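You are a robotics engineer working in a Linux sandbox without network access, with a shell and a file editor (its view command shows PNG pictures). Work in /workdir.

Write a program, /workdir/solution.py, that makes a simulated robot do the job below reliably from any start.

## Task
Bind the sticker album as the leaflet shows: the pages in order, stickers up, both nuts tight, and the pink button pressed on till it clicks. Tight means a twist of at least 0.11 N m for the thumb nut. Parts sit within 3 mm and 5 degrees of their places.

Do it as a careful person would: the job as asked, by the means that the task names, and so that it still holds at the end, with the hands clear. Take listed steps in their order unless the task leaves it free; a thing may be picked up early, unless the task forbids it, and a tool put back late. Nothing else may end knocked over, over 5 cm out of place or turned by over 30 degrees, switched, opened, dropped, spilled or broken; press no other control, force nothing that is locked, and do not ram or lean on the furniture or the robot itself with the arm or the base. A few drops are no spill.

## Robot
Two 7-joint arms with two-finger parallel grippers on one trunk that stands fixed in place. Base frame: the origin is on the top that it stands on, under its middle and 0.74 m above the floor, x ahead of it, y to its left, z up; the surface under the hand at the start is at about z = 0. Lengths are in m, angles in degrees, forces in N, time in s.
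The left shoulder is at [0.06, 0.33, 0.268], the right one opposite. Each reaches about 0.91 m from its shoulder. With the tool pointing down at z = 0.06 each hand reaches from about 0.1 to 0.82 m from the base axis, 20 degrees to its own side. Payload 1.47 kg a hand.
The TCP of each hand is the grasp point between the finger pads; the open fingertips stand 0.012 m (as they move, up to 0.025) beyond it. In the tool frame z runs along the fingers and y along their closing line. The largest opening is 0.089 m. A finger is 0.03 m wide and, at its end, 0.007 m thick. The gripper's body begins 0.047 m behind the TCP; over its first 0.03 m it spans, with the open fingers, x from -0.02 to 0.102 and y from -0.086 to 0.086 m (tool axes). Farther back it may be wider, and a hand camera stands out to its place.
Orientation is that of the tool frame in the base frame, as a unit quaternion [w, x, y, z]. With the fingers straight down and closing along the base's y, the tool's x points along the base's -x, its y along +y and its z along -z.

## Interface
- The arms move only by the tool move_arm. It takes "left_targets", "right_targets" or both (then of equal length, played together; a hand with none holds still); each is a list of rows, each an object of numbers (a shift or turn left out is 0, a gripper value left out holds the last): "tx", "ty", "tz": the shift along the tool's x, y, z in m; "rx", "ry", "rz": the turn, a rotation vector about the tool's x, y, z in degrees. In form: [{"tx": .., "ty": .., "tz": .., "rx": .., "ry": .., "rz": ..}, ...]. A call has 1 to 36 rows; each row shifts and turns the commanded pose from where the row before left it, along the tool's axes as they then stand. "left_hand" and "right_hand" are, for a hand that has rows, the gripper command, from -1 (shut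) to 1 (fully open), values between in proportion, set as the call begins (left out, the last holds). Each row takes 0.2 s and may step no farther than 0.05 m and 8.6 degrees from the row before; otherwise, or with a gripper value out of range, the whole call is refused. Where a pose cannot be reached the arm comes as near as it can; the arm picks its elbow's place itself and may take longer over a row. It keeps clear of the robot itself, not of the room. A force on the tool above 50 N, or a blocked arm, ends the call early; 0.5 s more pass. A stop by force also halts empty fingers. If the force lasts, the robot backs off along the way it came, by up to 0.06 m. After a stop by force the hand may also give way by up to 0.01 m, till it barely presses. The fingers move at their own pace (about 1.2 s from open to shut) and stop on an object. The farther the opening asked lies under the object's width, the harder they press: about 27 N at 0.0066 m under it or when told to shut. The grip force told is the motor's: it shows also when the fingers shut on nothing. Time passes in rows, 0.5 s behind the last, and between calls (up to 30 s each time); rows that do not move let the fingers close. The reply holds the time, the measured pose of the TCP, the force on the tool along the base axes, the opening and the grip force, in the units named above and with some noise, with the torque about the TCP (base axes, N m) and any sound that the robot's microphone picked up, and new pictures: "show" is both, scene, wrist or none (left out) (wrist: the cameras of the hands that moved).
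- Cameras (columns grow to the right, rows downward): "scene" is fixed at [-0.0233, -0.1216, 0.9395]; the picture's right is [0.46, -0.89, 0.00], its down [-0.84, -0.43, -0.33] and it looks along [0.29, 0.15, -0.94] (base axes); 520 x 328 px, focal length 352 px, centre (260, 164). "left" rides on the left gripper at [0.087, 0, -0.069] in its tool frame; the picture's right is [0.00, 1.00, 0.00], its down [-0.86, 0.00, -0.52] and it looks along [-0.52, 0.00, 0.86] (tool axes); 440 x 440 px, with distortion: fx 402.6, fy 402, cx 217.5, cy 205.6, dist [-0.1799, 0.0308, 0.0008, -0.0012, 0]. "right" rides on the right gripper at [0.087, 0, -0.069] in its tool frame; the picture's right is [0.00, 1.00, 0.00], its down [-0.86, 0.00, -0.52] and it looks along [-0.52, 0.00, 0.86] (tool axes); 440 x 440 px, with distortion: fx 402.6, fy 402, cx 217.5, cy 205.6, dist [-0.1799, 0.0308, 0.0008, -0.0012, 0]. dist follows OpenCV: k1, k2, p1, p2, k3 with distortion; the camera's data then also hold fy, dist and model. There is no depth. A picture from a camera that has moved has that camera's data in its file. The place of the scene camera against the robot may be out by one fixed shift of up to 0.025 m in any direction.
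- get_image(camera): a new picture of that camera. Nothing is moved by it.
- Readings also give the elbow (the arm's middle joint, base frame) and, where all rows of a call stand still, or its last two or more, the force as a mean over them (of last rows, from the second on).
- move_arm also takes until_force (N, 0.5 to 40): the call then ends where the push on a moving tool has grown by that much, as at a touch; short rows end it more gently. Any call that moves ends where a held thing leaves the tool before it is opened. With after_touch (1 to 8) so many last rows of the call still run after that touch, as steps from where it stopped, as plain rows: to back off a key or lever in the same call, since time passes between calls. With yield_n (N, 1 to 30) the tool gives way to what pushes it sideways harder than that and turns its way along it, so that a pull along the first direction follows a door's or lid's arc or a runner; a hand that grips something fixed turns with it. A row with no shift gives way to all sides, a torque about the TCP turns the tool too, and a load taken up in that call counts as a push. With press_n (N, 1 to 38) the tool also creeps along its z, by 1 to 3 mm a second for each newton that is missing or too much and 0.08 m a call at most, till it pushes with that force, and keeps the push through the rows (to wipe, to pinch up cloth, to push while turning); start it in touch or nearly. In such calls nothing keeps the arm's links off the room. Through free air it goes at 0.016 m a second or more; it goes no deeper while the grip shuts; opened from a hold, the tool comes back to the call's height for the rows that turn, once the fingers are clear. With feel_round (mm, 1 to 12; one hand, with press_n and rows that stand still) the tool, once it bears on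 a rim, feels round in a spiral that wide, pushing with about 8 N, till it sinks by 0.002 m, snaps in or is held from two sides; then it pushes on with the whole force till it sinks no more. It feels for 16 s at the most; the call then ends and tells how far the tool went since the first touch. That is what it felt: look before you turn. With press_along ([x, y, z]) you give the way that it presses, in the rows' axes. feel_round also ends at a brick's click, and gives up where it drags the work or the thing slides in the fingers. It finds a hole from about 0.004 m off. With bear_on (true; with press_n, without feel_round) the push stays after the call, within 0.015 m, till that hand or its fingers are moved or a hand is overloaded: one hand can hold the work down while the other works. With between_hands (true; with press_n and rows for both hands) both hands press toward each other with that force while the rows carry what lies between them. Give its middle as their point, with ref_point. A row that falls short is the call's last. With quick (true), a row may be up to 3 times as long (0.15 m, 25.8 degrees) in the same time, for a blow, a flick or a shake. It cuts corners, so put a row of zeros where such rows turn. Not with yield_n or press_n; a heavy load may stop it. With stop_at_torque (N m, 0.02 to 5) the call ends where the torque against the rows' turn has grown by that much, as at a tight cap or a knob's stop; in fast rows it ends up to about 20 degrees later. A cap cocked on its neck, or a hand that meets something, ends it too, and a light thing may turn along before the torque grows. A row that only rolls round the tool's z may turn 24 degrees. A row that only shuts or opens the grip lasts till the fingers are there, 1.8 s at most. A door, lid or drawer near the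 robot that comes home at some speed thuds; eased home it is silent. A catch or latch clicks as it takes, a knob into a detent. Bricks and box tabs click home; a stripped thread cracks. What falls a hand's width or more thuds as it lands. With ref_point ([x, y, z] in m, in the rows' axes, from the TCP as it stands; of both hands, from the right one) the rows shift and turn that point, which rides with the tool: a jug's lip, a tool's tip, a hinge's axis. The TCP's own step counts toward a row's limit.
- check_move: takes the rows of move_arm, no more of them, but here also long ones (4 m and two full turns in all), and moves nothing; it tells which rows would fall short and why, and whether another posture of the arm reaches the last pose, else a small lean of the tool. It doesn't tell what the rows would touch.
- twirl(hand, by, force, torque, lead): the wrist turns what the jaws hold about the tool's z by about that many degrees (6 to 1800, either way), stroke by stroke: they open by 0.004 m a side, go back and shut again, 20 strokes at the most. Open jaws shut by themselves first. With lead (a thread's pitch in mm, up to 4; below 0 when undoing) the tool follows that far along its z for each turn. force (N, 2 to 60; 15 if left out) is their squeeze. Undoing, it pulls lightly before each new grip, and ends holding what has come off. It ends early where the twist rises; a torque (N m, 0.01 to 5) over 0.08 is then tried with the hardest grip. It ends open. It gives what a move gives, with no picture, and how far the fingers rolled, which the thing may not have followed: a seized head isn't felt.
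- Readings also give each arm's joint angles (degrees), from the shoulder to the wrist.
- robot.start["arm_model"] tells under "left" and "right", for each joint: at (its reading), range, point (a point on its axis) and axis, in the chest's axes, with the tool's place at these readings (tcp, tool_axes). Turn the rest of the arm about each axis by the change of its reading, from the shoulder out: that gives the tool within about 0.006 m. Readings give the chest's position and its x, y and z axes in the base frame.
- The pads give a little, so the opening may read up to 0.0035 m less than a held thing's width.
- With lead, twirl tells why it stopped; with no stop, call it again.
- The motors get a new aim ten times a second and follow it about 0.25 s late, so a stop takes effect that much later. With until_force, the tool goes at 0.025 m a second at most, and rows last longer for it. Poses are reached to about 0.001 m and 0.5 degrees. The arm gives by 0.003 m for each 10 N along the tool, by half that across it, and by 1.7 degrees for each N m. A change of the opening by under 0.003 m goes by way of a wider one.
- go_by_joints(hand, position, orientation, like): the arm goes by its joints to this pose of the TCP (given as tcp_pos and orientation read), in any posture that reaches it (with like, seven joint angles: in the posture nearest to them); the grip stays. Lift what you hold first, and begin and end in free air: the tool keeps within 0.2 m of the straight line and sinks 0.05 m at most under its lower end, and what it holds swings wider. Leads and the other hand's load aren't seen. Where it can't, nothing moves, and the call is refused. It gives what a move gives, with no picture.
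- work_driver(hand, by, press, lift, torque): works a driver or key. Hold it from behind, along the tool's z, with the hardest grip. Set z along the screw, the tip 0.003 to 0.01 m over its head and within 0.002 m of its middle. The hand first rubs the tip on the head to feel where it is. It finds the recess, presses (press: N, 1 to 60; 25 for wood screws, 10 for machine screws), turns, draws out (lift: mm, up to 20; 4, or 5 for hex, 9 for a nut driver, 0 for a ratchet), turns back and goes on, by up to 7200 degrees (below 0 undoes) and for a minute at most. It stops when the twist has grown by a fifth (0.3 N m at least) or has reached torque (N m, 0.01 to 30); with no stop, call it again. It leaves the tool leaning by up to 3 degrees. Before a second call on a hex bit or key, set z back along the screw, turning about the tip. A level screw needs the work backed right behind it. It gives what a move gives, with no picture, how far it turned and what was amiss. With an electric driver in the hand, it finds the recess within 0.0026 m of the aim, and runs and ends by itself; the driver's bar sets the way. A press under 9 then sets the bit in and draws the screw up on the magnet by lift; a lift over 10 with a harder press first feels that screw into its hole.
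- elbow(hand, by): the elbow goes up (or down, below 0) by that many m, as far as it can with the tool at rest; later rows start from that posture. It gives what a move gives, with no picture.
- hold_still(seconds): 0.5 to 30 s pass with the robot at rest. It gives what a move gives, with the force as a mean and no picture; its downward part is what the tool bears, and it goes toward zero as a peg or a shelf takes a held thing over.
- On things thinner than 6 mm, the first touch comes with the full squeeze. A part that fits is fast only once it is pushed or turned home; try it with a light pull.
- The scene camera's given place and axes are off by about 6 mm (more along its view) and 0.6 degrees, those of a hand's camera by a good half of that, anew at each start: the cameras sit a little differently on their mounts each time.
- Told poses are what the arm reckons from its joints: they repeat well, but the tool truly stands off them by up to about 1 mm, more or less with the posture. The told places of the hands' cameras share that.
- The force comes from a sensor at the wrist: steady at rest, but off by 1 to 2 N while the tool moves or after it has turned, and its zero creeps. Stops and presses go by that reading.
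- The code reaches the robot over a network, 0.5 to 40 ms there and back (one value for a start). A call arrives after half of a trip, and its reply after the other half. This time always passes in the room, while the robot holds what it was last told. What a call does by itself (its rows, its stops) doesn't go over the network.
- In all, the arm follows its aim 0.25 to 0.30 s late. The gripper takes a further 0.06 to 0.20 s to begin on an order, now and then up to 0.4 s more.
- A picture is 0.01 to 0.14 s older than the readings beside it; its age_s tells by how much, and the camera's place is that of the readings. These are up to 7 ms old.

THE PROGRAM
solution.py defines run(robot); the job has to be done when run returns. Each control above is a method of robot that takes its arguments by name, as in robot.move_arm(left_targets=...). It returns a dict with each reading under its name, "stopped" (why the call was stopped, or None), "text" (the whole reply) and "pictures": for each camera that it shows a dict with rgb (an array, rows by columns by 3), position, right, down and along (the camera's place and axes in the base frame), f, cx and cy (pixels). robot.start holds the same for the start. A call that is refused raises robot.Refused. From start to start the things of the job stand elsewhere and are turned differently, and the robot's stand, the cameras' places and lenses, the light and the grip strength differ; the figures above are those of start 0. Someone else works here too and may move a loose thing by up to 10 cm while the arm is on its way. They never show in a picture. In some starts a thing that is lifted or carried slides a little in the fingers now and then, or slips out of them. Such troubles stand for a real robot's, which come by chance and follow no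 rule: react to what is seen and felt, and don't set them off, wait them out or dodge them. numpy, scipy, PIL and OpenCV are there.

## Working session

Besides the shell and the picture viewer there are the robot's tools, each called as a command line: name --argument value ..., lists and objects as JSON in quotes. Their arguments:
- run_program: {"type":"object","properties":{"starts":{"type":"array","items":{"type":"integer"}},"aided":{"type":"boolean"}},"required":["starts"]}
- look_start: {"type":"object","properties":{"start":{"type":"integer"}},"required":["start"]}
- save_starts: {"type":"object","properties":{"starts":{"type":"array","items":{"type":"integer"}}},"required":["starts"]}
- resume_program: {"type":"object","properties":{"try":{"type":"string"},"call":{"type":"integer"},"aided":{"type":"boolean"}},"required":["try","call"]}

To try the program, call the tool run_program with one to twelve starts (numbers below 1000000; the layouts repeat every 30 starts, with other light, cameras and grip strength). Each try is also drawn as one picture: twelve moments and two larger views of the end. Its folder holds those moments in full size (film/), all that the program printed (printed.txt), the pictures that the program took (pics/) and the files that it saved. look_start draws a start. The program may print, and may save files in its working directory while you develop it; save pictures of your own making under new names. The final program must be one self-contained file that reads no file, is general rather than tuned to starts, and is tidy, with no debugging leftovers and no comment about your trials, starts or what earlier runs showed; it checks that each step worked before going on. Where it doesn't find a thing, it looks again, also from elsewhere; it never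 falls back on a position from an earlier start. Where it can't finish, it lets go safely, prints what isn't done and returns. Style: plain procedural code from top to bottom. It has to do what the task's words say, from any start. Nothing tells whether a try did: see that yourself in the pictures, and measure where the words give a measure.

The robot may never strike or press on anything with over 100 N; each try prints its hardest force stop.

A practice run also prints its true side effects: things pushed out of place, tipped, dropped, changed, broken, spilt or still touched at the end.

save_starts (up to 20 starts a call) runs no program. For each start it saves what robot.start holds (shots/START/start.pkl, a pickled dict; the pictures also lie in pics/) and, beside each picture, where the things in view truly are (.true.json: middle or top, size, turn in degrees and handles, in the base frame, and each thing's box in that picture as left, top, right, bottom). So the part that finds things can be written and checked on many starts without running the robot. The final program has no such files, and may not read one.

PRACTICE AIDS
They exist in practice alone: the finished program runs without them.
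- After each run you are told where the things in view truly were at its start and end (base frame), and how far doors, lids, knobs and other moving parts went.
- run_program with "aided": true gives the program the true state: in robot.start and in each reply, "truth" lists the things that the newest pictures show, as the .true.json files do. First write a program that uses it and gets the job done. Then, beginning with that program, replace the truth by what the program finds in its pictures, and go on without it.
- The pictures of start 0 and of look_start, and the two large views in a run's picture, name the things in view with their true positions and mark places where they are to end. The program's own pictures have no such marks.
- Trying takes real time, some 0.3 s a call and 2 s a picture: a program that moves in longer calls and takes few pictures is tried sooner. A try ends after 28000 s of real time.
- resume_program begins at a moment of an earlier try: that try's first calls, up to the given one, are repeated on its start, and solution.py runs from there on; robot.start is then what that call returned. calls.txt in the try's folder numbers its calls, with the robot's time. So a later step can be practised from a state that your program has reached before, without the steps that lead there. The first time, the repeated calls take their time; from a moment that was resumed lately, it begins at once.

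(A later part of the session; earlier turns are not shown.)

```bash
cd /workdir && cat src/50_round.py src/60_fasten.py src/90_run.py src/95_dbg.py; cat dev/an.sh dev/lg.sh dev/fl.sh dev/res.py dev/x3.py
```

```text
# ---------------------------------------------------------------- handling nuts and button

def body_low(name, pose):
    """The height of a round part's lowest point."""
    rims = [ring(radius, z - HEIGHT[name] / 2) for radius, z in PROFILE[name]]
    return apply(pose, np.vstack(rims))[:, 2].min()


def round_grips(name, part, margin):
    """The ways to grip a round part without meeting anything, as a cost, the tool's yaw and lean,
    the tool's pose and the part's width between the fingers."""
    axis, middle = part[:3, 2], part[:3, 3]
    for yaw in wrap(heading(axis) + np.arange(0, 360, 15)):
        skew = abs(axis @ rot_z(yaw)[:, 1])
        if 0.27 < skew < 0.96:
            continue
        width = DIAMETER[name] if skew < 0.5 else HEIGHT[name]
        tip = tip_depth(width)
        for lean in (0, 15, -15, 25, -25, 40, -40):
            for offset in (0, -0.004, 0.004, -0.009, 0.009):
                take = tool_pose(middle, yaw, lean) @ frame([-offset, 0, 0.008 - tip])
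                take = shifted(take, [0, 0, max(0, 0.001 - clearance(take, width + 0.009, margin))])
                x, _, z = apply(inverse(take), middle + np.outer([-0.004, 0, 0.004], axis)).T
                cover = np.clip(np.minimum(tip - z, FINGER_HALF - np.abs(x)), -0.002, 0.005).mean()
                if cover > 0.0015:
                    crowded = clearance(take, width + 0.009, margin + 0.004) < 0
                    cost = (abs(lean) / 100 + 250 * (0.005 - cover) + 2 * min(skew, 1.1 - skew)
                            + 10 * abs(offset) + 0.3 * crowded)
                    yield cost, yaw, lean, take, width


def righting_cost(name, held, lean):
    """How much is left to do once a held part is let go on the board with the tool at this lean.
    Tilted by less than half a right angle it settles upright."""
    pose = tool_pose([0, 0, 0], 0, lean)
    tips = apply(pose, grid([-FINGER_HALF, FINGER_HALF], [0]) + [0, 0, tip_depth(0.02)])[:, 2].min()
    fall = max(0, body_low(name, pose @ held) - tips)
    left = np.interp(slant((pose @ held)[:3, 2]), (0, 30, 45, 60, 75, 100, 118, 130, 180),
                     (0, 0.5, 2, 4.5, 4, 4, 6, 8, 8))
    return left + abs(lean) / 200 + 150 * fall + 5 * (fall > 0.006)


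def free_place(hand, lean, near):
    """A tool pose of this lean over a free part of the board, or None."""
    spots = grid(np.linspace(-0.1, 0.1, 5), [-0.145, 0.145]) + [*S['middle'][:2], BOARD_Z]
    for spot in sorted(spots, key=lambda spot: np.linalg.norm(spot - near)):
        if (any(np.linalg.norm(spot - other) < 0.055 for other in S['others'])
                or any(is_cramped(arm, spot) for arm in SIDE)):
            continue
        for turn in (0, 30, -30, 60, -60, 90, -90):
            pose = tool_pose(spot, heading(shoulder(hand) - spot[:2]) + turn, lean)
            pose = pose @ frame([0, 0, -tip_depth(0.02)])
            pose = shifted(pose, [0, 0, FINGER_HALF * abs(pose[2, 0])])
            if (clearance(pose, 0.04, 0.01) > -0.003
                    and posture(hand, [at_height(pose, 0.08), pose]) is not None):
                return pose
    return None


def round_plans(seer, name, part, pin, failed):
    """Yields ways to move a round part, the best first: hand, grip, width, and where it is to be
    laid down; None there means that it can go straight on its pin. Each failed grip counts against
    its hand, and has the fingers keep another margin from what is around."""
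    options, margin = [], (0.001, 0.004, 0.002, 0.006)[len(failed) % 4]
    for cost, yaw, lean, take, width in round_grips(name, part, margin):
        held = inverse(take) @ part
        direct = slant(part[:3, 2]) < 1 and lean == 0 and abs(held[0, 3]) < 0.001
        for hand in SIDE:
            base = (cost + 0.5 * (hand != seer) + 0.4 * failed.count(hand)
                    + is_cramped(hand, take[:3, 3]) + abs(wrist_roll(hand, take)) / 500)
            if direct:
                options.append((base - 5, hand, yaw, lean, None, take, width))
            options += [(base + righting_cost(name, held, put), hand, yaw, lean, put, take, width)
                        for put in (25, 15, 0, -15, -25, -40, -52, -65)]
    tried, places = set(), {}
    for cost, hand, yaw, lean, put, take, width in sorted(options, key=lambda option: option[0]):
        if (hand, put) not in places:
            places[hand, put] = (pin_pose(hand, name, pin) if put is None
                                 else free_place(hand, put, part[:3, 3]))
        if places[hand, put] is None or (hand, yaw, lean) in tried:
            continue
        tried.add((hand, yaw, lean))
        if reaches(hand, take):
            print('PLAN', name, '%.2f' % cost, hand, 'yaw %.0f lean' % yaw, lean, 'put', put, 'held', (apply(inverse(take), part[:3, 3]) * 1000).round(1), 'left %.0f' % slant((places[hand, put] @ inverse(take) @ part)[:3, 2]))  #DBG
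            yield hand, take, width, None if put is None else places[hand, put]


def pin_pose(hand, name, pin):
    """The upright tool's pose with the TCP on the tip of a post or the stud."""
    yaw = 90 * SIDE[hand] if name == 'nut' else 180
    pose = S['album'][hand] @ tool_pose(pin, yaw)
    return pose if reaches(hand, pose) else None


def grip_round(hand, part, take, width):
    """Picks a round part up from the hovering pose. Gives its pose in the hand, or None."""
    settle(hand, shifted(take, [0, 0, 0.018]))
    if feel(hand, take, 3, 0.002):
        glide(hand, shifted(S['aim'][hand], [0, 0, 0.0007]))
    if tool(hand)[2, 3] < take[2, 3] + 0.004:
        set_gap(hand, width - 0.01)
        if holds(hand) and abs(gap(hand) - width + 0.001) < 0.0035:
            held = inverse(tool(hand)) @ part
            axis = held[:3, 2] * ([1, 0, 1] if abs(held[1, 2]) < 0.5 else [0, 1, 0])
            rise(hand, tool(hand)[2, 3] + 0.012, 0.004)
            return round_frame(held[:3, 3] * [1, 0, 1], axis)
        set_gap(hand, width + 0.009)
    rise(hand, 0.09)
    return None


def carry_low(hand, pose):
    """Takes a round part to a pose, no higher than the things on the way ask for. The tool leans
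    only once it is there. Where the arm cannot follow that way, it goes by a higher one."""
    start, upright = S['aim'][hand], tool_pose(pose[:3, 3], tool_yaw(pose))
    way = (pose[:3, 3] - start[:3, 3]) * [1, 1, 0]
    out = shifted(start, way * min(0.4, 0.05 / max(np.linalg.norm(way), 0.01)))
    poses = [start]
    for goal in (out, upright, pose):
        poses += line(hand, poses[-1], goal, 0.02)
    needs = [p[2, 3] + np.clip(0.012 - clearance(p, 0.02, 0.012), 0, 0.06) for p in poses]
    heights = [max(need - 0.01 * max(0, abs(i - j) - 1) for j, need in enumerate(needs))
               for i in range(len(poses))]
    poses = [at_height(p, z) for p, z in zip(poses, heights)]
    rise(hand, heights[0], 0.01)
    print('LOW', [i for i, p in enumerate(poses) if posture(hand, [p]) is None], len(poses))  #DBG
    if holds(hand) and all(posture(hand, [p]) is not None for p in poses[1::2]):
        follow(hand, poses[1:])
    return holds(hand) and (is_at(hand, poses[-1]) or travel(hand, poses[-1])) and holds(hand)


def lay_down(hand):
    """Lowers what the hand holds till it touches, and lets go."""
    if holds(hand):
        now = S['aim'][hand]
        with suppress(Trouble):
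            feel(hand, shifted(now, [0, 0, -0.005 - max(0, tips_height(hand, now))]), 3, 0.002)
        set_gap(hand, gap(hand) + 0.012)
    rise(hand, tool(hand)[2, 3] + 0.03, 0.006)


def fetch_round(name, pin):
    """Brings a nut or the button upright over its pin. One that is tipped over, or lies where no
    upright grip fits, is first laid on a free part of the board. Gives the hand and the part's
    pose in it."""
    last, failed = [], []
    for _ in range(12):
        seer = None
        for place in chain(last, sightings(lambda pic: spot_rounds(pic, name))):
            seer, part = measure_round(name, place)
            if seer:
                break
        if seer is None:
            break
        if min(slant(part[:3, 2]), slant(-part[:3, 2])) < 14:
            part = round_frame(part[:3, 3], part[:3, 2] * [0, 0, 1])
        S['leaflet'] = max(S['leaflet'], part[0, 3] - S['middle'][0] + 0.008)
        last = [part[:3, 3]]
        hand, held = seer, None
        for hand, take, width, put in round_plans(seer, name, part, pin, failed):
            shift = S['jig'][hand][:3, 3] - S['jig'][seer][:3, 3]
            set_gap(hand, width + 0.009)
            if travel(hand, shifted(take, shift + [0, 0, 0.045]), [take]):
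                held = grip_round(hand, shifted(part, shift), shifted(take, shift), width)
                break
        if held is None:
            failed.append(hand)
            continue
        if put is None:
            if carry_low(hand, shifted(pin_pose(hand, name, pin), [0, 0, 0.04])):
                return hand, held
        elif carry_low(hand, put):
            last = [apply(put, held[:3, 3]) * [1, 1, 0] + [0, 0, BOARD_Z + 0.007]]
        lay_down(hand)
        S['views'] = []
    raise Trouble(f'a {name} could not be picked up')


# ---------------------------------------------------------------- fastening nuts and button

def tap(hand, pose):
    """Lowers the held part to a pose and beyond. Gives how far it sank past it, or None."""
    settle(hand, shifted(pose, [0, 0, 0.008]))
    if holds(hand) and feel(hand, shifted(pose, [0, 0, -0.013]), 6, 0.001) and holds(hand):
        return pose[2, 3] - S['aim'][hand][2, 3]
    return None


def set_on_pin(hand, name, pin, held):
    """Feels for a pin with the held part's bore, in widening rings, till it sinks in. A tap on the
    bar first tells how far the part stands out of the fingers. Gives the upright tool's pose over
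    the pin, or None."""
    bore = apply(held, [0, 0, -HEIGHT[name] / 2])
    over = pin_pose(hand, name, pin) @ frame(-bore)
    on_bar = shifted(over, seat(hand, 'bar')[:3, 3] - apply(S['album'][hand], pin))
    level = S['aim'][hand][2, 3]
    glide(hand, at_height(on_bar, level))
    sunk = tap(hand, on_bar)
    print('REF', name, sunk and round(sunk * 1000, 1))  #DBG
    rise(hand, level, 0.008)
    if sunk is None:
        return None
    over = shifted(over, [0, 0, -sunk])
    glide(hand, at_height(over, level))
    for spot in np.vstack([[0, 0, 0], ring(0.0016, 0, 6), ring(0.003, 0, 12)]):
        sunk = tap(hand, shifted(over, spot))
        print('TAP', name, spot * 1000, sunk and round(sunk * 1000, 1), force(hand))  #DBG
        if S['clicked'] or 0.0029 < (sunk or 0) < 0.0075:
            return tool(hand) @ frame(bore * [1, 1, 0])
        if sunk is None or sunk > 0.0029:
            break
        over = shifted(over, [0, 0, max(-sunk, 0)])
        rise(hand, over[2, 3] + 0.008, 0.004)
    return None


def put_on_pin(name, pin):
    """Fetches a nut or the button and leaves it on its pin. Gives the hand, still around it, and
    the tool's pose over the pin."""
    for _ in range(5):
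        hand, held = fetch_round(name, pin)
        pose = set_on_pin(hand, name, pin, held)
        if pose is not None:
            set_gap(hand, DIAMETER[name] + 0.009)
            return hand, tool_pose(pose[:3, 3], tool_yaw(pose))
        put = free_place(hand, 0, S['middle'])
        if holds(hand) and put is not None:
            carry_low(hand, put)
        lay_down(hand)
        S['views'] = []
    raise Trouble(f'a {name} would not take on its pin')


def turn_tight(hand, pose):
    """Turns a nut down its post. Tells whether the twist rose to the torque."""
    for _ in range(6):
        settle(hand, pose)
        reply = note(hand, S['robot'].twirl(hand=hand, by=720, torque=NUT_TORQUE, lead=NUT_PITCH))
        if 'rose to the torque' in (reply['stopped'] or ''):
            return True
    return False


def screw_nut(y):
    """Puts a thumb nut on a post and turns it down till it is tight on the bar."""
    for _ in range(3):
        hand, pose = put_on_pin('nut', [POST_X, y, POST_HEIGHT])
        bar = seat(hand, 'bar')[2, 3]
        tight = turn_tight(hand, at_height(pose, bar + 0.0035 + tip_depth(DIAMETER['nut'])))
        proud = press_on(hand, pose, bar + HEIGHT['nut'], 3)
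        if proud > -0.002:
            break
        S['views'] = []
    if not tight or abs(proud) > 0.002:
        raise Trouble('a nut is not tight on the bar')
    S['fixed'].append(np.r_[pose[:2, 3], bar + HEIGHT['nut'] / 2])


def press_button():
    """Presses the button on the cover's stud till it has clicked."""
    for _ in range(3):
        hand, pose = put_on_pin('button', [STUD_X, STUD_Y, stack_height('bar') + STUD_HEIGHT])
        top = seat(hand, 'cover')[2, 3] + HEIGHT['button']
        for push in (6, 12, 20):
            if abs(press_on(hand, pose, top, push)) < 0.002 and S['clicked']:
                return
        if S['clicked']:
            break
        S['views'] = []
    raise Trouble('the button has not clicked on')


# ---------------------------------------------------------------- the job

def begin(robot):
    S.clear()
    S.update(robot=robot, reading=robot.start, views=[], jig={}, home={}, others=[], fixed=[],
             stack=0.0, leaflet=LEAFLET_FOOT, clicked=False, mount={hand: np.zeros(7) for hand in SIDE},
             white={hand: np.ones(3, np.float32) for hand in SIDE})
    S['aim'], S['width'] = {hand: tool(hand) for hand in SIDE}, dict.fromkeys(SIDE, FULL_GAP)


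def run(robot):
    begin(robot)
    left_to_do = list(FLATS) + ['first nut', 'second nut', 'button']
    try:
        find_album()
        for hand in SIDE:
            if not (calibrate(hand) or calibrate(hand)):
                raise Trouble("the album's back could not be measured")
        dbg_state('cal')  #DBG
        for name in FLATS:
            bind_flat(name)
            left_to_do.pop(0)
        dbg_state()  #DBG
        for y in (-POST_Y, POST_Y):
            screw_nut(y)
            left_to_do.pop(0)
            dbg_state('nut%+.0f' % (y * 1000))  #DBG
        press_button()
        print('Done: the album is bound.')
    except (Trouble, robot.Refused) as trouble:
        print(f'Not done: {", ".join(left_to_do)} ({trouble})')
    for step in (lay_down, park):
        for hand in SIDE:
            with suppress(Trouble, robot.Refused):
                step(hand)
import sys, pickle  #DBG
np.set_printoptions(precision=2, suppress=True, linewidth=200)
import builtins, os
def print(*a, **k):
    if not DBG['save'] or str(a[0]).startswith(('Not done', 'Done', '!')): builtins.print(*a, **k)
    if DBG['save']:
        with open('log.txt', 'a') as f: builtins.print(*a, file=f)
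DBG = dict(n=0, calls=0, save=True)
def fmt(T):
    return '[%.1f %.1f %.1f | %.1f %.1f %.1f]' % (*(T[:3, 3] * 1000), *np.degrees([np.arcsin(np.clip(-T[1, 2], -1, 1)), np.arcsin(np.clip(T[0, 2], -1, 1))]), heading(T[:3, 0]))
def dbg_call(hand, r, aim):
    DBG['calls'] += 1
    f = sys._getframe(2); names = []
    while f and len(names) < 4:
        if f.f_code.co_name not in ('follow', 'glide'): names.append(f.f_code.co_name)
        f = f.f_back
    T = tool(hand)
    extra = [l for l in r['text'].split('\n') if not any(l.startswith(k) for k in ('clock', 'left_', 'right_', 'chest', 'stops so', 'hardest', 'left joints allow', 'right joints allow', 'pictures'))]
    print('  .%d %.0fs %s %s [%.1f %.1f %.1f] y%.0f s%.0f' % (DBG['calls'], r['clock'], hand[0], '<'.join(names[:2]), *(T[:3, 3] * 1000), tool_yaw(T), slant(-T[:3, 2])), 'e', None if aim is None else ((T[:3, 3] - aim[:3, 3]) * 1000).round(1), 'F', r[hand + '_wrist_force'], 'g%.1f/%.0f' % (gap(hand) * 1000, r[hand + '_gripper_force']), 'el%.2f' % r[hand + '_elbow'][1], 'J4,7=%.0f,%.0f' % (r[hand + '_joint angles'][3], r[hand + '_joint angles'][6]), 'J5,6=%.0f,%.0f' % tuple(r[hand + '_joint angles'][4:6]), ' ; '.join(extra)[:400])
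def dbg_pic(pic):
    if 'n' in pic: return
    DBG['n'] += 1; pic['n'] = DBG['n']
    if DBG['save']:
        print('  PIC', pic['n'])
        pickle.dump({k: v for k, v in pic.items() if k not in ('smooth', 'hsv')} | dict(S={k: S.get(k) for k in ('mount', 'album', 'middle', 'white')}), open('p%03d.pkl' % pic['n'], 'wb'))
def dbg_draw(pic, tag, model, found):
    im = cv2.resize(pic['rgb'], None, fx=2, fy=2, interpolation=cv2.INTER_CUBIC)
    for pts, col in ((found, (255, 0, 255)), (model, (0, 255, 0))):
        for p in pts: cv2.circle(im, tuple(np.round((p * 2 + 0.5) * 8).astype(int).tolist()), 8, col, -1, cv2.LINE_AA, 3)
    cv2.putText(im, tag, (5, 870), 0, 0.7, (255, 255, 0), 2)
    DBG['last'] = im
    if DBG['save']: cv2.imwrite('f%03d.jpg' % pic['n'], im[..., ::-1])
def dbg_fit(pic, name, pose, edges, score):
    print('  FIT', pic['n'], name, fmt(pose), '%.2f' % score, edges[3])
    dbg_draw(pic, '%s %.2f' % (name, score), project(pic, apply(pose, edges[0])), edges[1])
def dbg_state(tag=''):
    print('STATE', tag, 'at call', DBG['calls'])
    pickle.dump({k: v for k, v in S.items() if k not in ('robot', 'views', 'reading')} | dict(clock=S['reading']['clock']), open('state%s.pkl' % tag, 'wb'))

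#!/bin/bash
# anomalies of a batch
for r in /workdir/runs/$1*; do echo == $(basename $r); grep "^NOT\|^BLOCKED\|^SHOVE\|^PUT\|^PLAN.*put -\?[0-9]\|left the tool\|thud\|pop\|REFUSED\|out of reach\|limit at 50\|blocked\|^LOW \[[0-9]\|^TAP.*None\|^TAP [a-z]* \[ *-\?[1-3]\|^REF [a-z]* \(None\|-\?[2-9]\)" $r/log.txt | sed 's/ e \(None\|\[[^]]*\]\) F.*J5,6=[-0-9,]* / /; s/stopped in row [0-9]* ([a-z]* hand): //; s/; the commanded.*//' | cut -c1-130; done
#!/bin/bash
# short log
grep -v "^  PIC\|^  FIT\|^HELD\|^SEAT.*True\|^touch\|^CAL" /workdir/runs/$1*/log.txt | awk '!/^  \./ || /heard|left the tool|out of reach|above 50|blocked|rolled|would|short/' | sed 's/stopped in row \([0-9]*\) ([a-z]* hand): the force on the tool changed.*/TOUCH/; s/np.float64//g' | cut -c1-${2:-210}
#!/bin/bash
grep -v "^  \|^HELD\|^touch\|^CAL\|^PLAN\|^ROUND\|^NOT SEATED\|^POSTS\|^SEAT.*False\|^FOUND.* 6\.[0-9] | -\?0.0 -\?0.0 .*misses 0" /workdir/runs/$1/log.txt | cut -c1-${2:-100} | sed 's/^SHOVE \([a-z]*\) \[\([^|]*\)|.*\[\([^|]*\)|.*/SHOVE \1 \2> \3/'
def resume(robot):
    import glob
    begin(robot)
    for f in sorted(glob.glob('/workdir/runs/*/state*.pkl'), reverse=True):
        old = pickle.load(open(f, 'rb'))
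        if abs(old.get('clock', -9) - robot.start['clock']) < 0.11:
            old.pop('aim'); S.update(old); print('RESUME', f); return
    raise RuntimeError('no state')
def truth(tag=''):
    for t in S['reading'].get('truth', []):
        if any(k in t['name'] for k in ('nut', 'button', 'bar')): print('TRUE', tag, t)
def run(robot):
    resume(robot)
    try:
        for y in (-POST_Y, POST_Y)[len(S['fixed']):]:
            screw_nut(y)
            dbg_state('nut%+.0f' % (y * 1000))
        press_button()
        print('Done: the album is bound.')
    except Trouble as trouble:
        print('Not done:', trouble)
    for hand in SIDE:
        park(hand)
```

run_program --starts '[258,259,245,255,248,249,257,260,262,265,266,244]' --aided true

```text
start 258: the program ran to its end; ended at 1176 s after 567 calls; force stops 0; side effects: none; picture: runs/033_start258/film.png
truly, at the start (base frame, m): sticker page middle [0.322, -0.114, 0.018], turned -90.0 degrees; sticker page middle [0.421, 0.336, 0.018], turned -90.0 degrees; sticker page middle [0.222, -0.114, 0.018], turned -90.0 degrees; sticker page middle [0.221, 0.336, 0.018], turned -90.0 degrees; sticker page middle [0.422, -0.114, 0.018], turned -90.0 degrees; sticker page middle [0.321, 0.336, 0.018], turned -90.0 degrees; album cover middle [0.432, 0.111, 0.021], turned -90.0 degrees; spine bar middle [0.207, 0.111, 0.02], turned -90.0 degrees; thumb nut middle [0.369, 0.013, 0.016], turned -83.0 degrees; press button middle [0.379, 0.117, 0.015], turned 101.0 degrees; album back middle [0.322, 0.111, 0.027], turned -90.0 degrees; cream project board middle [0.322, 0.111, 0.009], turned -90.0 degrees; sticker album leaflet middle [0.621, 0.01, 0.133], turned -91.0 degrees
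truly, at the end (base frame, m): sticker page middle [0.319, 0.111, 0.014], turned -89.0 degrees; sticker page middle [0.319, 0.11, 0.017], turned -89.0 degrees; sticker page middle [0.319, 0.11, 0.019], turned -89.0 degrees; sticker page middle [0.319, 0.111, 0.022], turned -89.0 degrees; sticker page middle [0.319, 0.111, 0.024], turned -89.0 degrees; sticker page middle [0.318, 0.111, 0.027], turned -89.0 degrees; album cover middle [0.322, 0.111, 0.031], turned -88.0 degrees; spine bar middle [0.339, 0.112, 0.034], turned -89.0 degrees; thumb nut middle [0.34, 0.071, 0.043], turned -153.0 degrees; thumb nut middle [0.079, 0.234, 0.007], turned 81.0 degrees; press button middle [0.379, 0.117, 0.015], turned 101.0 degrees; ball of twine middle [0.662, -0.399, 0.035], turned 90.0 degrees
Not done: second nut, button (a nut could not be picked up)

start 259: the program ran to its end; ended at 944 s after 438 calls; force stops 0; side effects: none; picture: runs/033_start259/film.png
truly, at the start (base frame, m): sticker page middle [0.322, -0.164, 0.018], turned -90.0 degrees; sticker page middle [0.421, 0.286, 0.018], turned -90.0 degrees; sticker page middle [0.222, -0.164, 0.018], turned -90.0 degrees; sticker page middle [0.221, 0.286, 0.018], turned -90.0 degrees; sticker page middle [0.422, -0.164, 0.018], turned -90.0 degrees; sticker page middle [0.321, 0.286, 0.018], turned -90.0 degrees; album cover middle [0.432, 0.061, 0.021], turned -90.0 degrees; spine bar middle [0.207, 0.061, 0.02], turned -90.0 degrees; thumb nut middle [0.078, -0.048, 0.007], turned 172.0 degrees; thumb nut middle [0.118, 0.098, 0.007], turned 119.0 degrees; press button middle [0.316, -0.03, 0.015], turned 125.0 degrees; sticker album leaflet middle [0.609, 0.031, 0.133],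 turned -94.0 degrees; album back middle [0.322, 0.061, 0.027], turned -90.0 degrees; cream project board middle [0.322, 0.061, 0.009], turned -90.0 degrees; ball of twine middle [0.662, -0.449, 0.035], turned 90.0 degrees
truly, at the end (base frame, m): sticker page middle [0.32, 0.061, 0.014], turned -90.0 degrees; sticker page middle [0.319, 0.06, 0.017], turned -90.0 degrees; sticker page middle [0.32, 0.061, 0.019], turned -90.0 degrees; sticker page middle [0.319, 0.061, 0.022], turned -90.0 degrees; sticker page middle [0.319, 0.061, 0.024], turned -90.0 degrees; sticker page middle [0.319, 0.061, 0.027], turned -89.0 degrees; album cover middle [0.322, 0.06, 0.031], turned -90.0 degrees; spine bar middle [0.34, 0.06, 0.034], turned -90.0 degrees; thumb nut middle [0.339, 0.101, 0.043], turned 154.0 degrees; thumb nut middle [0.34, 0.021, 0.043], turned 115.0 degrees; press button middle [0.311, 0.018, 0.037], turned 36.0 degrees; succulent middle [0.662, 0.561, 0.053], turned 90.0 degrees; ball of twine middle [0.662, -0.449, 0.035], turned 90.0 degrees
Done: the album is bound.

start 245: the program ran to its end; ended at 1004 s after 492 calls; force stops 0; side effects: none; picture: runs/033_start245/film.png
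truly, at the start (base frame, m): sticker page middle [0.372, -0.114, 0.018], turned -90.0 degrees; sticker page middle [0.471, 0.336, 0.018], turned -90.0 degrees; sticker page middle [0.272, -0.114, 0.018], turned -90.0 degrees; sticker page middle [0.271, 0.336, 0.018], turned -90.0 degrees; sticker page middle [0.472, -0.114, 0.018], turned -90.0 degrees; sticker page middle [0.371, 0.336, 0.018], turned -90.0 degrees; album cover middle [0.482, 0.111, 0.021], turned -90.0 degrees; spine bar middle [0.257, 0.111, 0.02], turned -90.0 degrees; thumb nut middle [0.093, 0.217, 0.007], turned -88.0 degrees; thumb nut middle [0.229, -0.018, 0.016], turned -7.0 degrees; press button middle [0.198, -0.138, 0.006], turned -97.0 degrees; album back middle [0.372, 0.111, 0.027], turned -90.0 degrees; cream project board middle [0.372, 0.111, 0.009], turned -90.0 degrees; sticker album leaflet middle [0.658, 0.124, 0.133], turned -93.0 degrees; ball of twine middle [0.712, -0.399, 0.035], turned 90.0 degrees
truly, at the end (base frame, m): sticker page middle [0.368, 0.111, 0.014], turned -90.0 degrees; sticker page middle [0.368, 0.111, 0.017], turned -90.0 degrees; sticker page middle [0.368, 0.111, 0.019], turned -90.0 degrees; sticker page middle [0.368, 0.111, 0.022], turned -90.0 degrees; sticker page middle [0.368, 0.112, 0.024], turned -90.0 degrees; sticker page middle [0.368, 0.111, 0.027], turned -90.0 degrees; album cover middle [0.371, 0.111, 0.031], turned -90.0 degrees; spine bar middle [0.388, 0.111, 0.034], turned -90.0 degrees; thumb nut middle [0.388, 0.151, 0.043], turned -156.0 degrees; thumb nut middle [0.388, 0.071, 0.043], turned -2.0 degrees; press button middle [0.359, 0.069, 0.037], turned 142.0 degrees; ball of twine middle [0.712, -0.399, 0.035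], turned 90.0 degrees; succulent middle [0.712, 0.611, 0.053], turned 90.0 degrees
Done: the album is bound.

start 255: the program ran to its end; ended at 937 s after 429 calls; force stops 0; side effects: none; picture: runs/033_start255/film.png
truly, at the start (base frame, m): sticker page middle [0.322, -0.164, 0.018], turned -90.0 degrees; sticker page middle [0.421, 0.286, 0.018], turned -90.0 degrees; sticker page middle [0.222, -0.164, 0.018], turned -90.0 degrees; sticker page middle [0.221, 0.286, 0.018], turned -90.0 degrees; sticker page middle [0.422, -0.164, 0.018], turned -90.0 degrees; sticker page middle [0.321, 0.286, 0.018], turned -90.0 degrees; album cover middle [0.432, 0.061, 0.021], turned -90.0 degrees; spine bar middle [0.207, 0.061, 0.02], turned -90.0 degrees; thumb nut middle [0.173, 0.202, 0.016], turned -109.0 degrees; press button middle [0.358, -0.313, 0.006], turned 32.0 degrees; album back middle [0.322, 0.061, 0.027], turned -90.0 degrees; cream project board middle [0.322, 0.061, 0.009], turned -90.0 degrees; sticker album leaflet middle [0.609, 0.068, 0.133], turned -89.0 degrees; ball of twine middle [0.662, -0.449, 0.035], turned 90.0 degrees
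truly, at the end (base frame, m): sticker page middle [0.318, 0.062, 0.014], turned -90.0 degrees; sticker page middle [0.318, 0.062, 0.017], turned -90.0 degrees; sticker page middle [0.319, 0.062, 0.019], turned -90.0 degrees; sticker page middle [0.318, 0.062, 0.022], turned -90.0 degrees; sticker page middle [0.318, 0.062, 0.024], turned -90.0 degrees; sticker page middle [0.319, 0.061, 0.027], turned -90.0 degrees; album cover middle [0.322, 0.061, 0.031], turned -90.0 degrees; spine bar middle [0.339, 0.062, 0.034], turned -90.0 degrees; thumb nut middle [0.339, 0.102, 0.043], turned 9.0 degrees; thumb nut middle [0.339, 0.022, 0.043], turned -101.0 degrees; press button middle [0.31, 0.019, 0.037], turned 32.0 degrees; ball of twine middle [0.662, -0.449, 0.035], turned 90.0 degrees
Done: the album is bound.

start 248: the program ran to its end; ended at 1054 s after 503 calls; force stops 0; side effects: none; picture: runs/033_start248/film.png
truly, at the start (base frame, m): sticker page middle [0.372, -0.114, 0.018], turned -90.0 degrees; sticker page middle [0.471, 0.336, 0.018], turned -90.0 degrees; sticker page middle [0.272, -0.114, 0.018], turned -90.0 degrees; sticker page middle [0.271, 0.336, 0.018], turned -90.0 degrees; sticker page middle [0.472, -0.114, 0.018], turned -90.0 degrees; sticker page middle [0.371, 0.336, 0.018], turned -90.0 degrees; album cover middle [0.482, 0.111, 0.021], turned -90.0 degrees; spine bar middle [0.257, 0.111, 0.02], turned -90.0 degrees; thumb nut middle [0.565, 0.274, 0.007], turned -110.0 degrees; thumb nut middle [0.428, 0.209, 0.016], turned 153.0 degrees; press button middle [0.348, -0.004, 0.015], turned -122.0 degrees; album back middle [0.372, 0.111, 0.027], turned -90.0 degrees; cream project board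 middle [0.372, 0.111, 0.009], turned -90.0 degrees; sticker album leaflet middle [0.675, 0.13, 0.133], turned -89.0 degrees; ball of twine middle [0.712, -0.399, 0.035], turned 90.0 degrees
truly, at the end (base frame, m): sticker page middle [0.369, 0.111, 0.014], turned -90.0 degrees; sticker page middle [0.369, 0.111, 0.017], turned -90.0 degrees; sticker page middle [0.369, 0.111, 0.019], turned -90.0 degrees; sticker page middle [0.369, 0.111, 0.022], turned -90.0 degrees; sticker page middle [0.369, 0.111, 0.024], turned -90.0 degrees; sticker page middle [0.369, 0.111, 0.027], turned -90.0 degrees; album cover middle [0.372, 0.111, 0.031], turned -90.0 degrees; spine bar middle [0.389, 0.111, 0.034], turned -90.0 degrees; thumb nut middle [0.389, 0.071, 0.043], turned 2.0 degrees; thumb nut middle [0.389, 0.151, 0.043], turned 9.0 degrees; press button middle [0.36, 0.069, 0.037], turned -167.0 degrees; ball of twine middle [0.712, -0.399, 0.035], turned 90.0 degrees
Done: the album is bound.

start 249: the program ran to its end; ended at 1005 s after 485 calls; force stops 0; side effects: none; picture: runs/033_start249/film.png
truly, at the start (base frame, m): sticker page middle [0.372, -0.114, 0.018], turned -90.0 degrees; sticker page middle [0.471, 0.336, 0.018], turned -90.0 degrees; sticker page middle [0.272, -0.114, 0.018], turned -90.0 degrees; sticker page middle [0.271, 0.336, 0.018], turned -90.0 degrees; sticker page middle [0.472, -0.114, 0.018], turned -90.0 degrees; sticker page middle [0.371, 0.336, 0.018], turned -90.0 degrees; album cover middle [0.482, 0.111, 0.021], turned -90.0 degrees; spine bar middle [0.257, 0.111, 0.02], turned -90.0 degrees; thumb nut middle [0.175, 0.194, 0.007], turned -67.0 degrees; thumb nut middle [0.297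, 0.149, 0.016], turned -161.0 degrees; press button middle [0.568, 0.107, 0.009], turned -90.0 degrees; album back middle [0.372, 0.111, 0.027], turned -90.0 degrees; cream project board middle [0.372, 0.111, 0.009], turned -90.0 degrees; sticker album leaflet middle [0.678, 0.092, 0.133], turned -89.0 degrees
truly, at the end (base frame, m): sticker page middle [0.368, 0.112, 0.014], turned -90.0 degrees; sticker page middle [0.368, 0.111, 0.017], turned -90.0 degrees; sticker page middle [0.368, 0.112, 0.019], turned -90.0 degrees; sticker page middle [0.368, 0.112, 0.022], turned -90.0 degrees; sticker page middle [0.368, 0.111, 0.024], turned -90.0 degrees; sticker page middle [0.368, 0.111, 0.027], turned -90.0 degrees; album cover middle [0.372, 0.111, 0.031], turned -90.0 degrees; spine bar middle [0.389, 0.112, 0.034], turned -90.0 degrees; thumb nut middle [0.388, 0.072, 0.043], turned -64.0 degrees; thumb nut middle [0.389, 0.152, 0.043], turned 111.0 degrees; press button middle [0.36, 0.069, 0.037], turned 94.0 degrees; ball of twine middle [0.712, -0.399, 0.035], turned 90.0 degrees
Done: the album is bound.

start 257: the program ran to its end; ended at 825 s after 387 calls; force stops 0; side effects: none; picture: runs/033_start257/film.png
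truly, at the start (base frame, m): sticker page middle [0.322, -0.214, 0.018], turned -90.0 degrees; sticker page middle [0.422, 0.236, 0.018], turned -90.0 degrees; sticker page middle [0.222, -0.214, 0.018], turned -90.0 degrees; sticker page middle [0.222, 0.236, 0.018], turned -90.0 degrees; sticker page middle [0.422, -0.214, 0.018], turned -90.0 degrees; sticker page middle [0.322, 0.236, 0.018], turned -90.0 degrees; album cover middle [0.432, 0.011, 0.021], turned -90.0 degrees; spine bar middle [0.207, 0.011, 0.02], turned -90.0 degrees; thumb nut middle [0.077, 0.118, 0.007], turned 79.0 degrees; thumb nut middle [0.479, 0.277, 0.016], turned -20.0 degrees; press button middle [0.109, -0.044, 0.006], turned -151.0 degrees; sticker album leaflet middle [0.63, 0.039, 0.133], turned -90.0 degrees; album back middle [0.322, 0.011, 0.027], turned -90.0 degrees; cream project board middle [0.322, 0.011, 0.009], turned -90.0 degrees; ball of twine middle [0.662, -0.5, 0.035], turned 90.0 degrees
truly, at the end (base frame, m): album cover middle [0.323, 0.01, 0.031], turned -91.0 degrees; spine bar middle [0.34, 0.01, 0.034], turned -91.0 degrees; thumb nut middle [0.339, 0.05, 0.043], turned 118.0 degrees; thumb nut middle [0.34, -0.03, 0.043], turned 14.0 degrees; press button middle [0.31, -0.032, 0.037], turned -91.0 degrees; ball of twine middle [0.662, -0.5, 0.035], turned 90.0 degrees
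Done: the album is bound.

start 260: the program ran to its end; ended at 1026 s after 514 calls; force stops 0; side effects: none; picture: runs/033_start260/film.png
truly, at the start (base frame, m): sticker page middle [0.372, -0.114, 0.018], turned -90.0 degrees; sticker page middle [0.471, 0.336, 0.018], turned -90.0 degrees; sticker page middle [0.272, -0.114, 0.018], turned -90.0 degrees; sticker page middle [0.271, 0.336, 0.018], turned -90.0 degrees; sticker page middle [0.472, -0.114, 0.018], turned -90.0 degrees; sticker page middle [0.371, 0.336, 0.018], turned -90.0 degrees; album cover middle [0.482, 0.111, 0.021], turned -90.0 degrees; spine bar middle [0.257, 0.111, 0.02], turned -90.0 degrees; thumb nut middle [0.219, 0.192, 0.016], turned -29.0 degrees; thumb nut middle [0.161, 0.089, 0.007], turned -152.0 degrees; press button middle [0.204, 0.101, 0.01], turned -36.0 degrees; album back middle [0.372, 0.111, 0.027], turned -90.0 degrees; cream project board middle [0.372, 0.111, 0.009], turned -90.0 degrees; sticker album leaflet middle [0.66, 0.121, 0.133], turned -90.0 degrees
truly, at the end (base frame, m): sticker page middle [0.369, 0.111, 0.014], turned -89.0 degrees; sticker page middle [0.369, 0.111, 0.017], turned -90.0 degrees; sticker page middle [0.369, 0.111, 0.019], turned -90.0 degrees; sticker page middle [0.369, 0.111, 0.022], turned -89.0 degrees; sticker page middle [0.369, 0.112, 0.024], turned -90.0 degrees; sticker page middle [0.369, 0.111, 0.027], turned -89.0 degrees; album cover middle [0.372, 0.111, 0.031], turned -89.0 degrees; spine bar middle [0.389, 0.111, 0.034], turned -90.0 degrees; thumb nut middle [0.389, 0.151, 0.043], turned -129.0 degrees; thumb nut middle [0.39, 0.071, 0.043], turned -179.0 degrees; press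 button middle [0.361, 0.069, 0.037], turned -164.0 degrees; ball of twine middle [0.712, -0.399, 0.035], turned 90.0 degrees
Done: the album is bound.

start 262: the program ran to its end; ended at 873 s after 393 calls; force stops 0; side effects: none; picture: runs/033_start262/film.png
truly, at the start (base frame, m): sticker page middle [0.372, -0.214, 0.018], turned -90.0 degrees; sticker page middle [0.472, 0.236, 0.018], turned -90.0 degrees; sticker page middle [0.272, -0.214, 0.018], turned -90.0 degrees; sticker page middle [0.272, 0.236, 0.018], turned -90.0 degrees; sticker page middle [0.472, -0.214, 0.018], turned -90.0 degrees; sticker page middle [0.372, 0.236, 0.018], turned -90.0 degrees; album cover middle [0.482, 0.011, 0.021], turned -90.0 degrees; spine bar middle [0.257, 0.011, 0.02], turned -90.0 degrees; thumb nut middle [0.149, -0.139, 0.007], turned -175.0 degrees; thumb nut middle [0.378, -0.087, 0.016], turned -58.0 degrees; press button middle [0.492, -0.115, 0.015], turned 4.0 degrees; sticker album leaflet middle [0.662, 0.074, 0.133], turned -87.0 degrees; album back middle [0.372, 0.011, 0.027], turned -90.0 degrees; cream project board middle [0.372, 0.011, 0.009], turned -90.0 degrees
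truly, at the end (base frame, m): sticker page middle [0.368, 0.011, 0.027], turned -89.0 degrees; album cover middle [0.372, 0.011, 0.031], turned -89.0 degrees; spine bar middle [0.389, 0.012, 0.034], turned -89.0 degrees; thumb nut middle [0.388, 0.051, 0.043], turned 133.0 degrees; thumb nut middle [0.389, -0.029, 0.043], turned -48.0 degrees; press button middle [0.361, -0.031, 0.037], turned 4.0 degrees; ball of twine middle [0.712, -0.5, 0.035], turned 90.0 degrees
Done: the album is bound.

start 265: the program ran to its end; ended at 1228 s after 607 calls; force stops 0; side effects: none; picture: runs/033_start265/film.png
truly, at the start (base frame, m): sticker page middle [0.372, -0.164, 0.018], turned -90.0 degrees; sticker page middle [0.471, 0.286, 0.018], turned -90.0 degrees; sticker page middle [0.272, -0.164, 0.018], turned -90.0 degrees; sticker page middle [0.271, 0.286, 0.018], turned -90.0 degrees; sticker page middle [0.472, -0.164, 0.018], turned -90.0 degrees; sticker page middle [0.371, 0.286, 0.018], turned -90.0 degrees; album cover middle [0.482, 0.061, 0.021], turned -90.0 degrees; spine bar middle [0.257, 0.061, 0.02], turned -90.0 degrees; thumb nut middle [0.553, 0.166, 0.01], turned 21.0 degrees; thumb nut middle [0.285, 0.194, 0.016], turned 58.0 degrees; press button middle [0.198, 0.16, 0.006], turned 10.0 degrees; album back middle [0.372, 0.061, 0.027], turned -90.0 degrees; cream project board middle [0.372, 0.061, 0.009], turned -90.0 degrees; sticker album leaflet middle [0.657, 0.053, 0.133], turned -90.0 degrees
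truly, at the end (base frame, m): sticker page middle [0.369, 0.061, 0.014], turned -89.0 degrees; sticker page middle [0.369, 0.061, 0.017], turned -89.0 degrees; sticker page middle [0.368, 0.06, 0.019], turned -89.0 degrees; sticker page middle [0.368, 0.061, 0.022], turned -89.0 degrees; sticker page middle [0.368, 0.061, 0.024], turned -89.0 degrees; sticker page middle [0.369, 0.06, 0.027], turned -89.0 degrees; album cover middle [0.372, 0.06, 0.031], turned -89.0 degrees; spine bar middle [0.389, 0.061, 0.034], turned -89.0 degrees; thumb nut middle [0.388, 0.101, 0.043], turned -11.0 degrees; thumb nut middle [0.389, 0.021, 0.043], turned -27.0 degrees; press button middle [0.361, 0.018, 0.037], turned 90.0 degrees; ball of twine middle [0.712, -0.449, 0.035], turned 90.0 degrees
Done: the album is bound.

start 266: the program ran to its end; ended at 1182 s after 705 calls; force stops 0; side effects: none; picture: runs/033_start266/film.png
truly, at the start (base frame, m): sticker page middle [0.372, -0.114, 0.018], turned -90.0 degrees; sticker page middle [0.471, 0.336, 0.018], turned -90.0 degrees; sticker page middle [0.272, -0.114, 0.018], turned -90.0 degrees; sticker page middle [0.271, 0.336, 0.018], turned -90.0 degrees; sticker page middle [0.472, -0.114, 0.018], turned -90.0 degrees; sticker page middle [0.371, 0.336, 0.018], turned -90.0 degrees; album cover middle [0.482, 0.111, 0.021], turned -90.0 degrees; spine bar middle [0.257, 0.111, 0.02], turned -90.0 degrees; thumb nut middle [0.5, -0.01, 0.016], turned -159.0 degrees; thumb nut middle [0.301, 0.14, 0.016], turned -92.0 degrees; press button middle [0.302, 0.057, 0.015], turned 59.0 degrees; album back middle [0.372, 0.111, 0.027], turned -90.0 degrees; cream project board middle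 [0.372, 0.111, 0.009], turned -90.0 degrees; sticker album leaflet middle [0.663, 0.195, 0.133], turned -89.0 degrees
truly, at the end (base frame, m): sticker page middle [0.402, 0.293, 0.02], turned -149.0 degrees; sticker page middle [0.402, 0.293, 0.023], turned -149.0 degrees; sticker page middle [0.402, 0.293, 0.025], turned -149.0 degrees; sticker page middle [0.402, 0.292, 0.028], turned -149.0 degrees; sticker page middle [0.402, 0.292, 0.03], turned -149.0 degrees; sticker page middle [0.402, 0.292, 0.032], turned -149.0 degrees; album cover middle [0.404, 0.288, 0.037], turned -149.0 degrees; spine bar middle [0.413, 0.273, 0.038], turned -149.0 degrees; thumb nut middle [0.447, 0.292, 0.054], turned 11.0 degrees; thumb nut middle [0.378, 0.252, 0.045], turned 96.0 degrees; press button middle [0.302, 0.061, 0.015], turned 59.0 degrees; album back middle [0.404, 0.289, 0.033], turned -149.0 degrees; ball of twine middle [0.712, -0.399, 0.035], turned 90.0 degrees
Not done: second nut, button (a nut would not take on its pin)

start 244: the program ran to its end; ended at 813 s after 380 calls; force stops 0; side effects: none; picture: runs/033_start244/film.png
truly, at the start (base frame, m): sticker page middle [0.371, -0.164, 0.018], turned -90.0 degrees; sticker page middle [0.471, 0.286, 0.018], turned -90.0 degrees; sticker page middle [0.271, -0.164, 0.018], turned -90.0 degrees; sticker page middle [0.271, 0.286, 0.018], turned -90.0 degrees; sticker page middle [0.471, -0.164, 0.018], turned -90.0 degrees; sticker page middle [0.371, 0.286, 0.018], turned -90.0 degrees; album cover middle [0.482, 0.061, 0.021], turned -90.0 degrees; spine bar middle [0.257, 0.061, 0.02], turned -90.0 degrees; thumb nut middle [0.327, -0.035, 0.016], turned -92.0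 degrees; thumb nut middle [0.224, 0.091, 0.016], turned 73.0 degrees; press button middle [0.367, -0.063, 0.015], turned 144.0 degrees; album back middle [0.372, 0.061, 0.027], turned -90.0 degrees; cream project board middle [0.372, 0.061, 0.009], turned -90.0 degrees; sticker album leaflet middle [0.65, -0.005, 0.133], turned -90.0 degrees
truly, at the end (base frame, m): sticker page middle [0.368, 0.061, 0.014], turned -90.0 degrees; sticker page middle [0.368, 0.061, 0.017], turned -91.0 degrees; sticker page middle [0.368, 0.061, 0.019], turned -91.0 degrees; sticker page middle [0.368, 0.061, 0.022], turned -91.0 degrees; sticker page middle [0.368, 0.061, 0.024], turned -91.0 degrees; sticker page middle [0.368, 0.061, 0.027], turned -91.0 degrees; album cover middle [0.372, 0.061, 0.031], turned -91.0 degrees; spine bar middle [0.389, 0.061, 0.034], turned -91.0 degrees; thumb nut middle [0.388, 0.021, 0.043], turned -66.0 degrees; thumb nut middle [0.389, 0.101, 0.043], turned -24.0 degrees; press button middle [0.359, 0.019, 0.037], turned 105.0 degrees; ball of twine middle [0.712, -0.45, 0.035], turned 90.0 degrees
Done: the album is bound.
```

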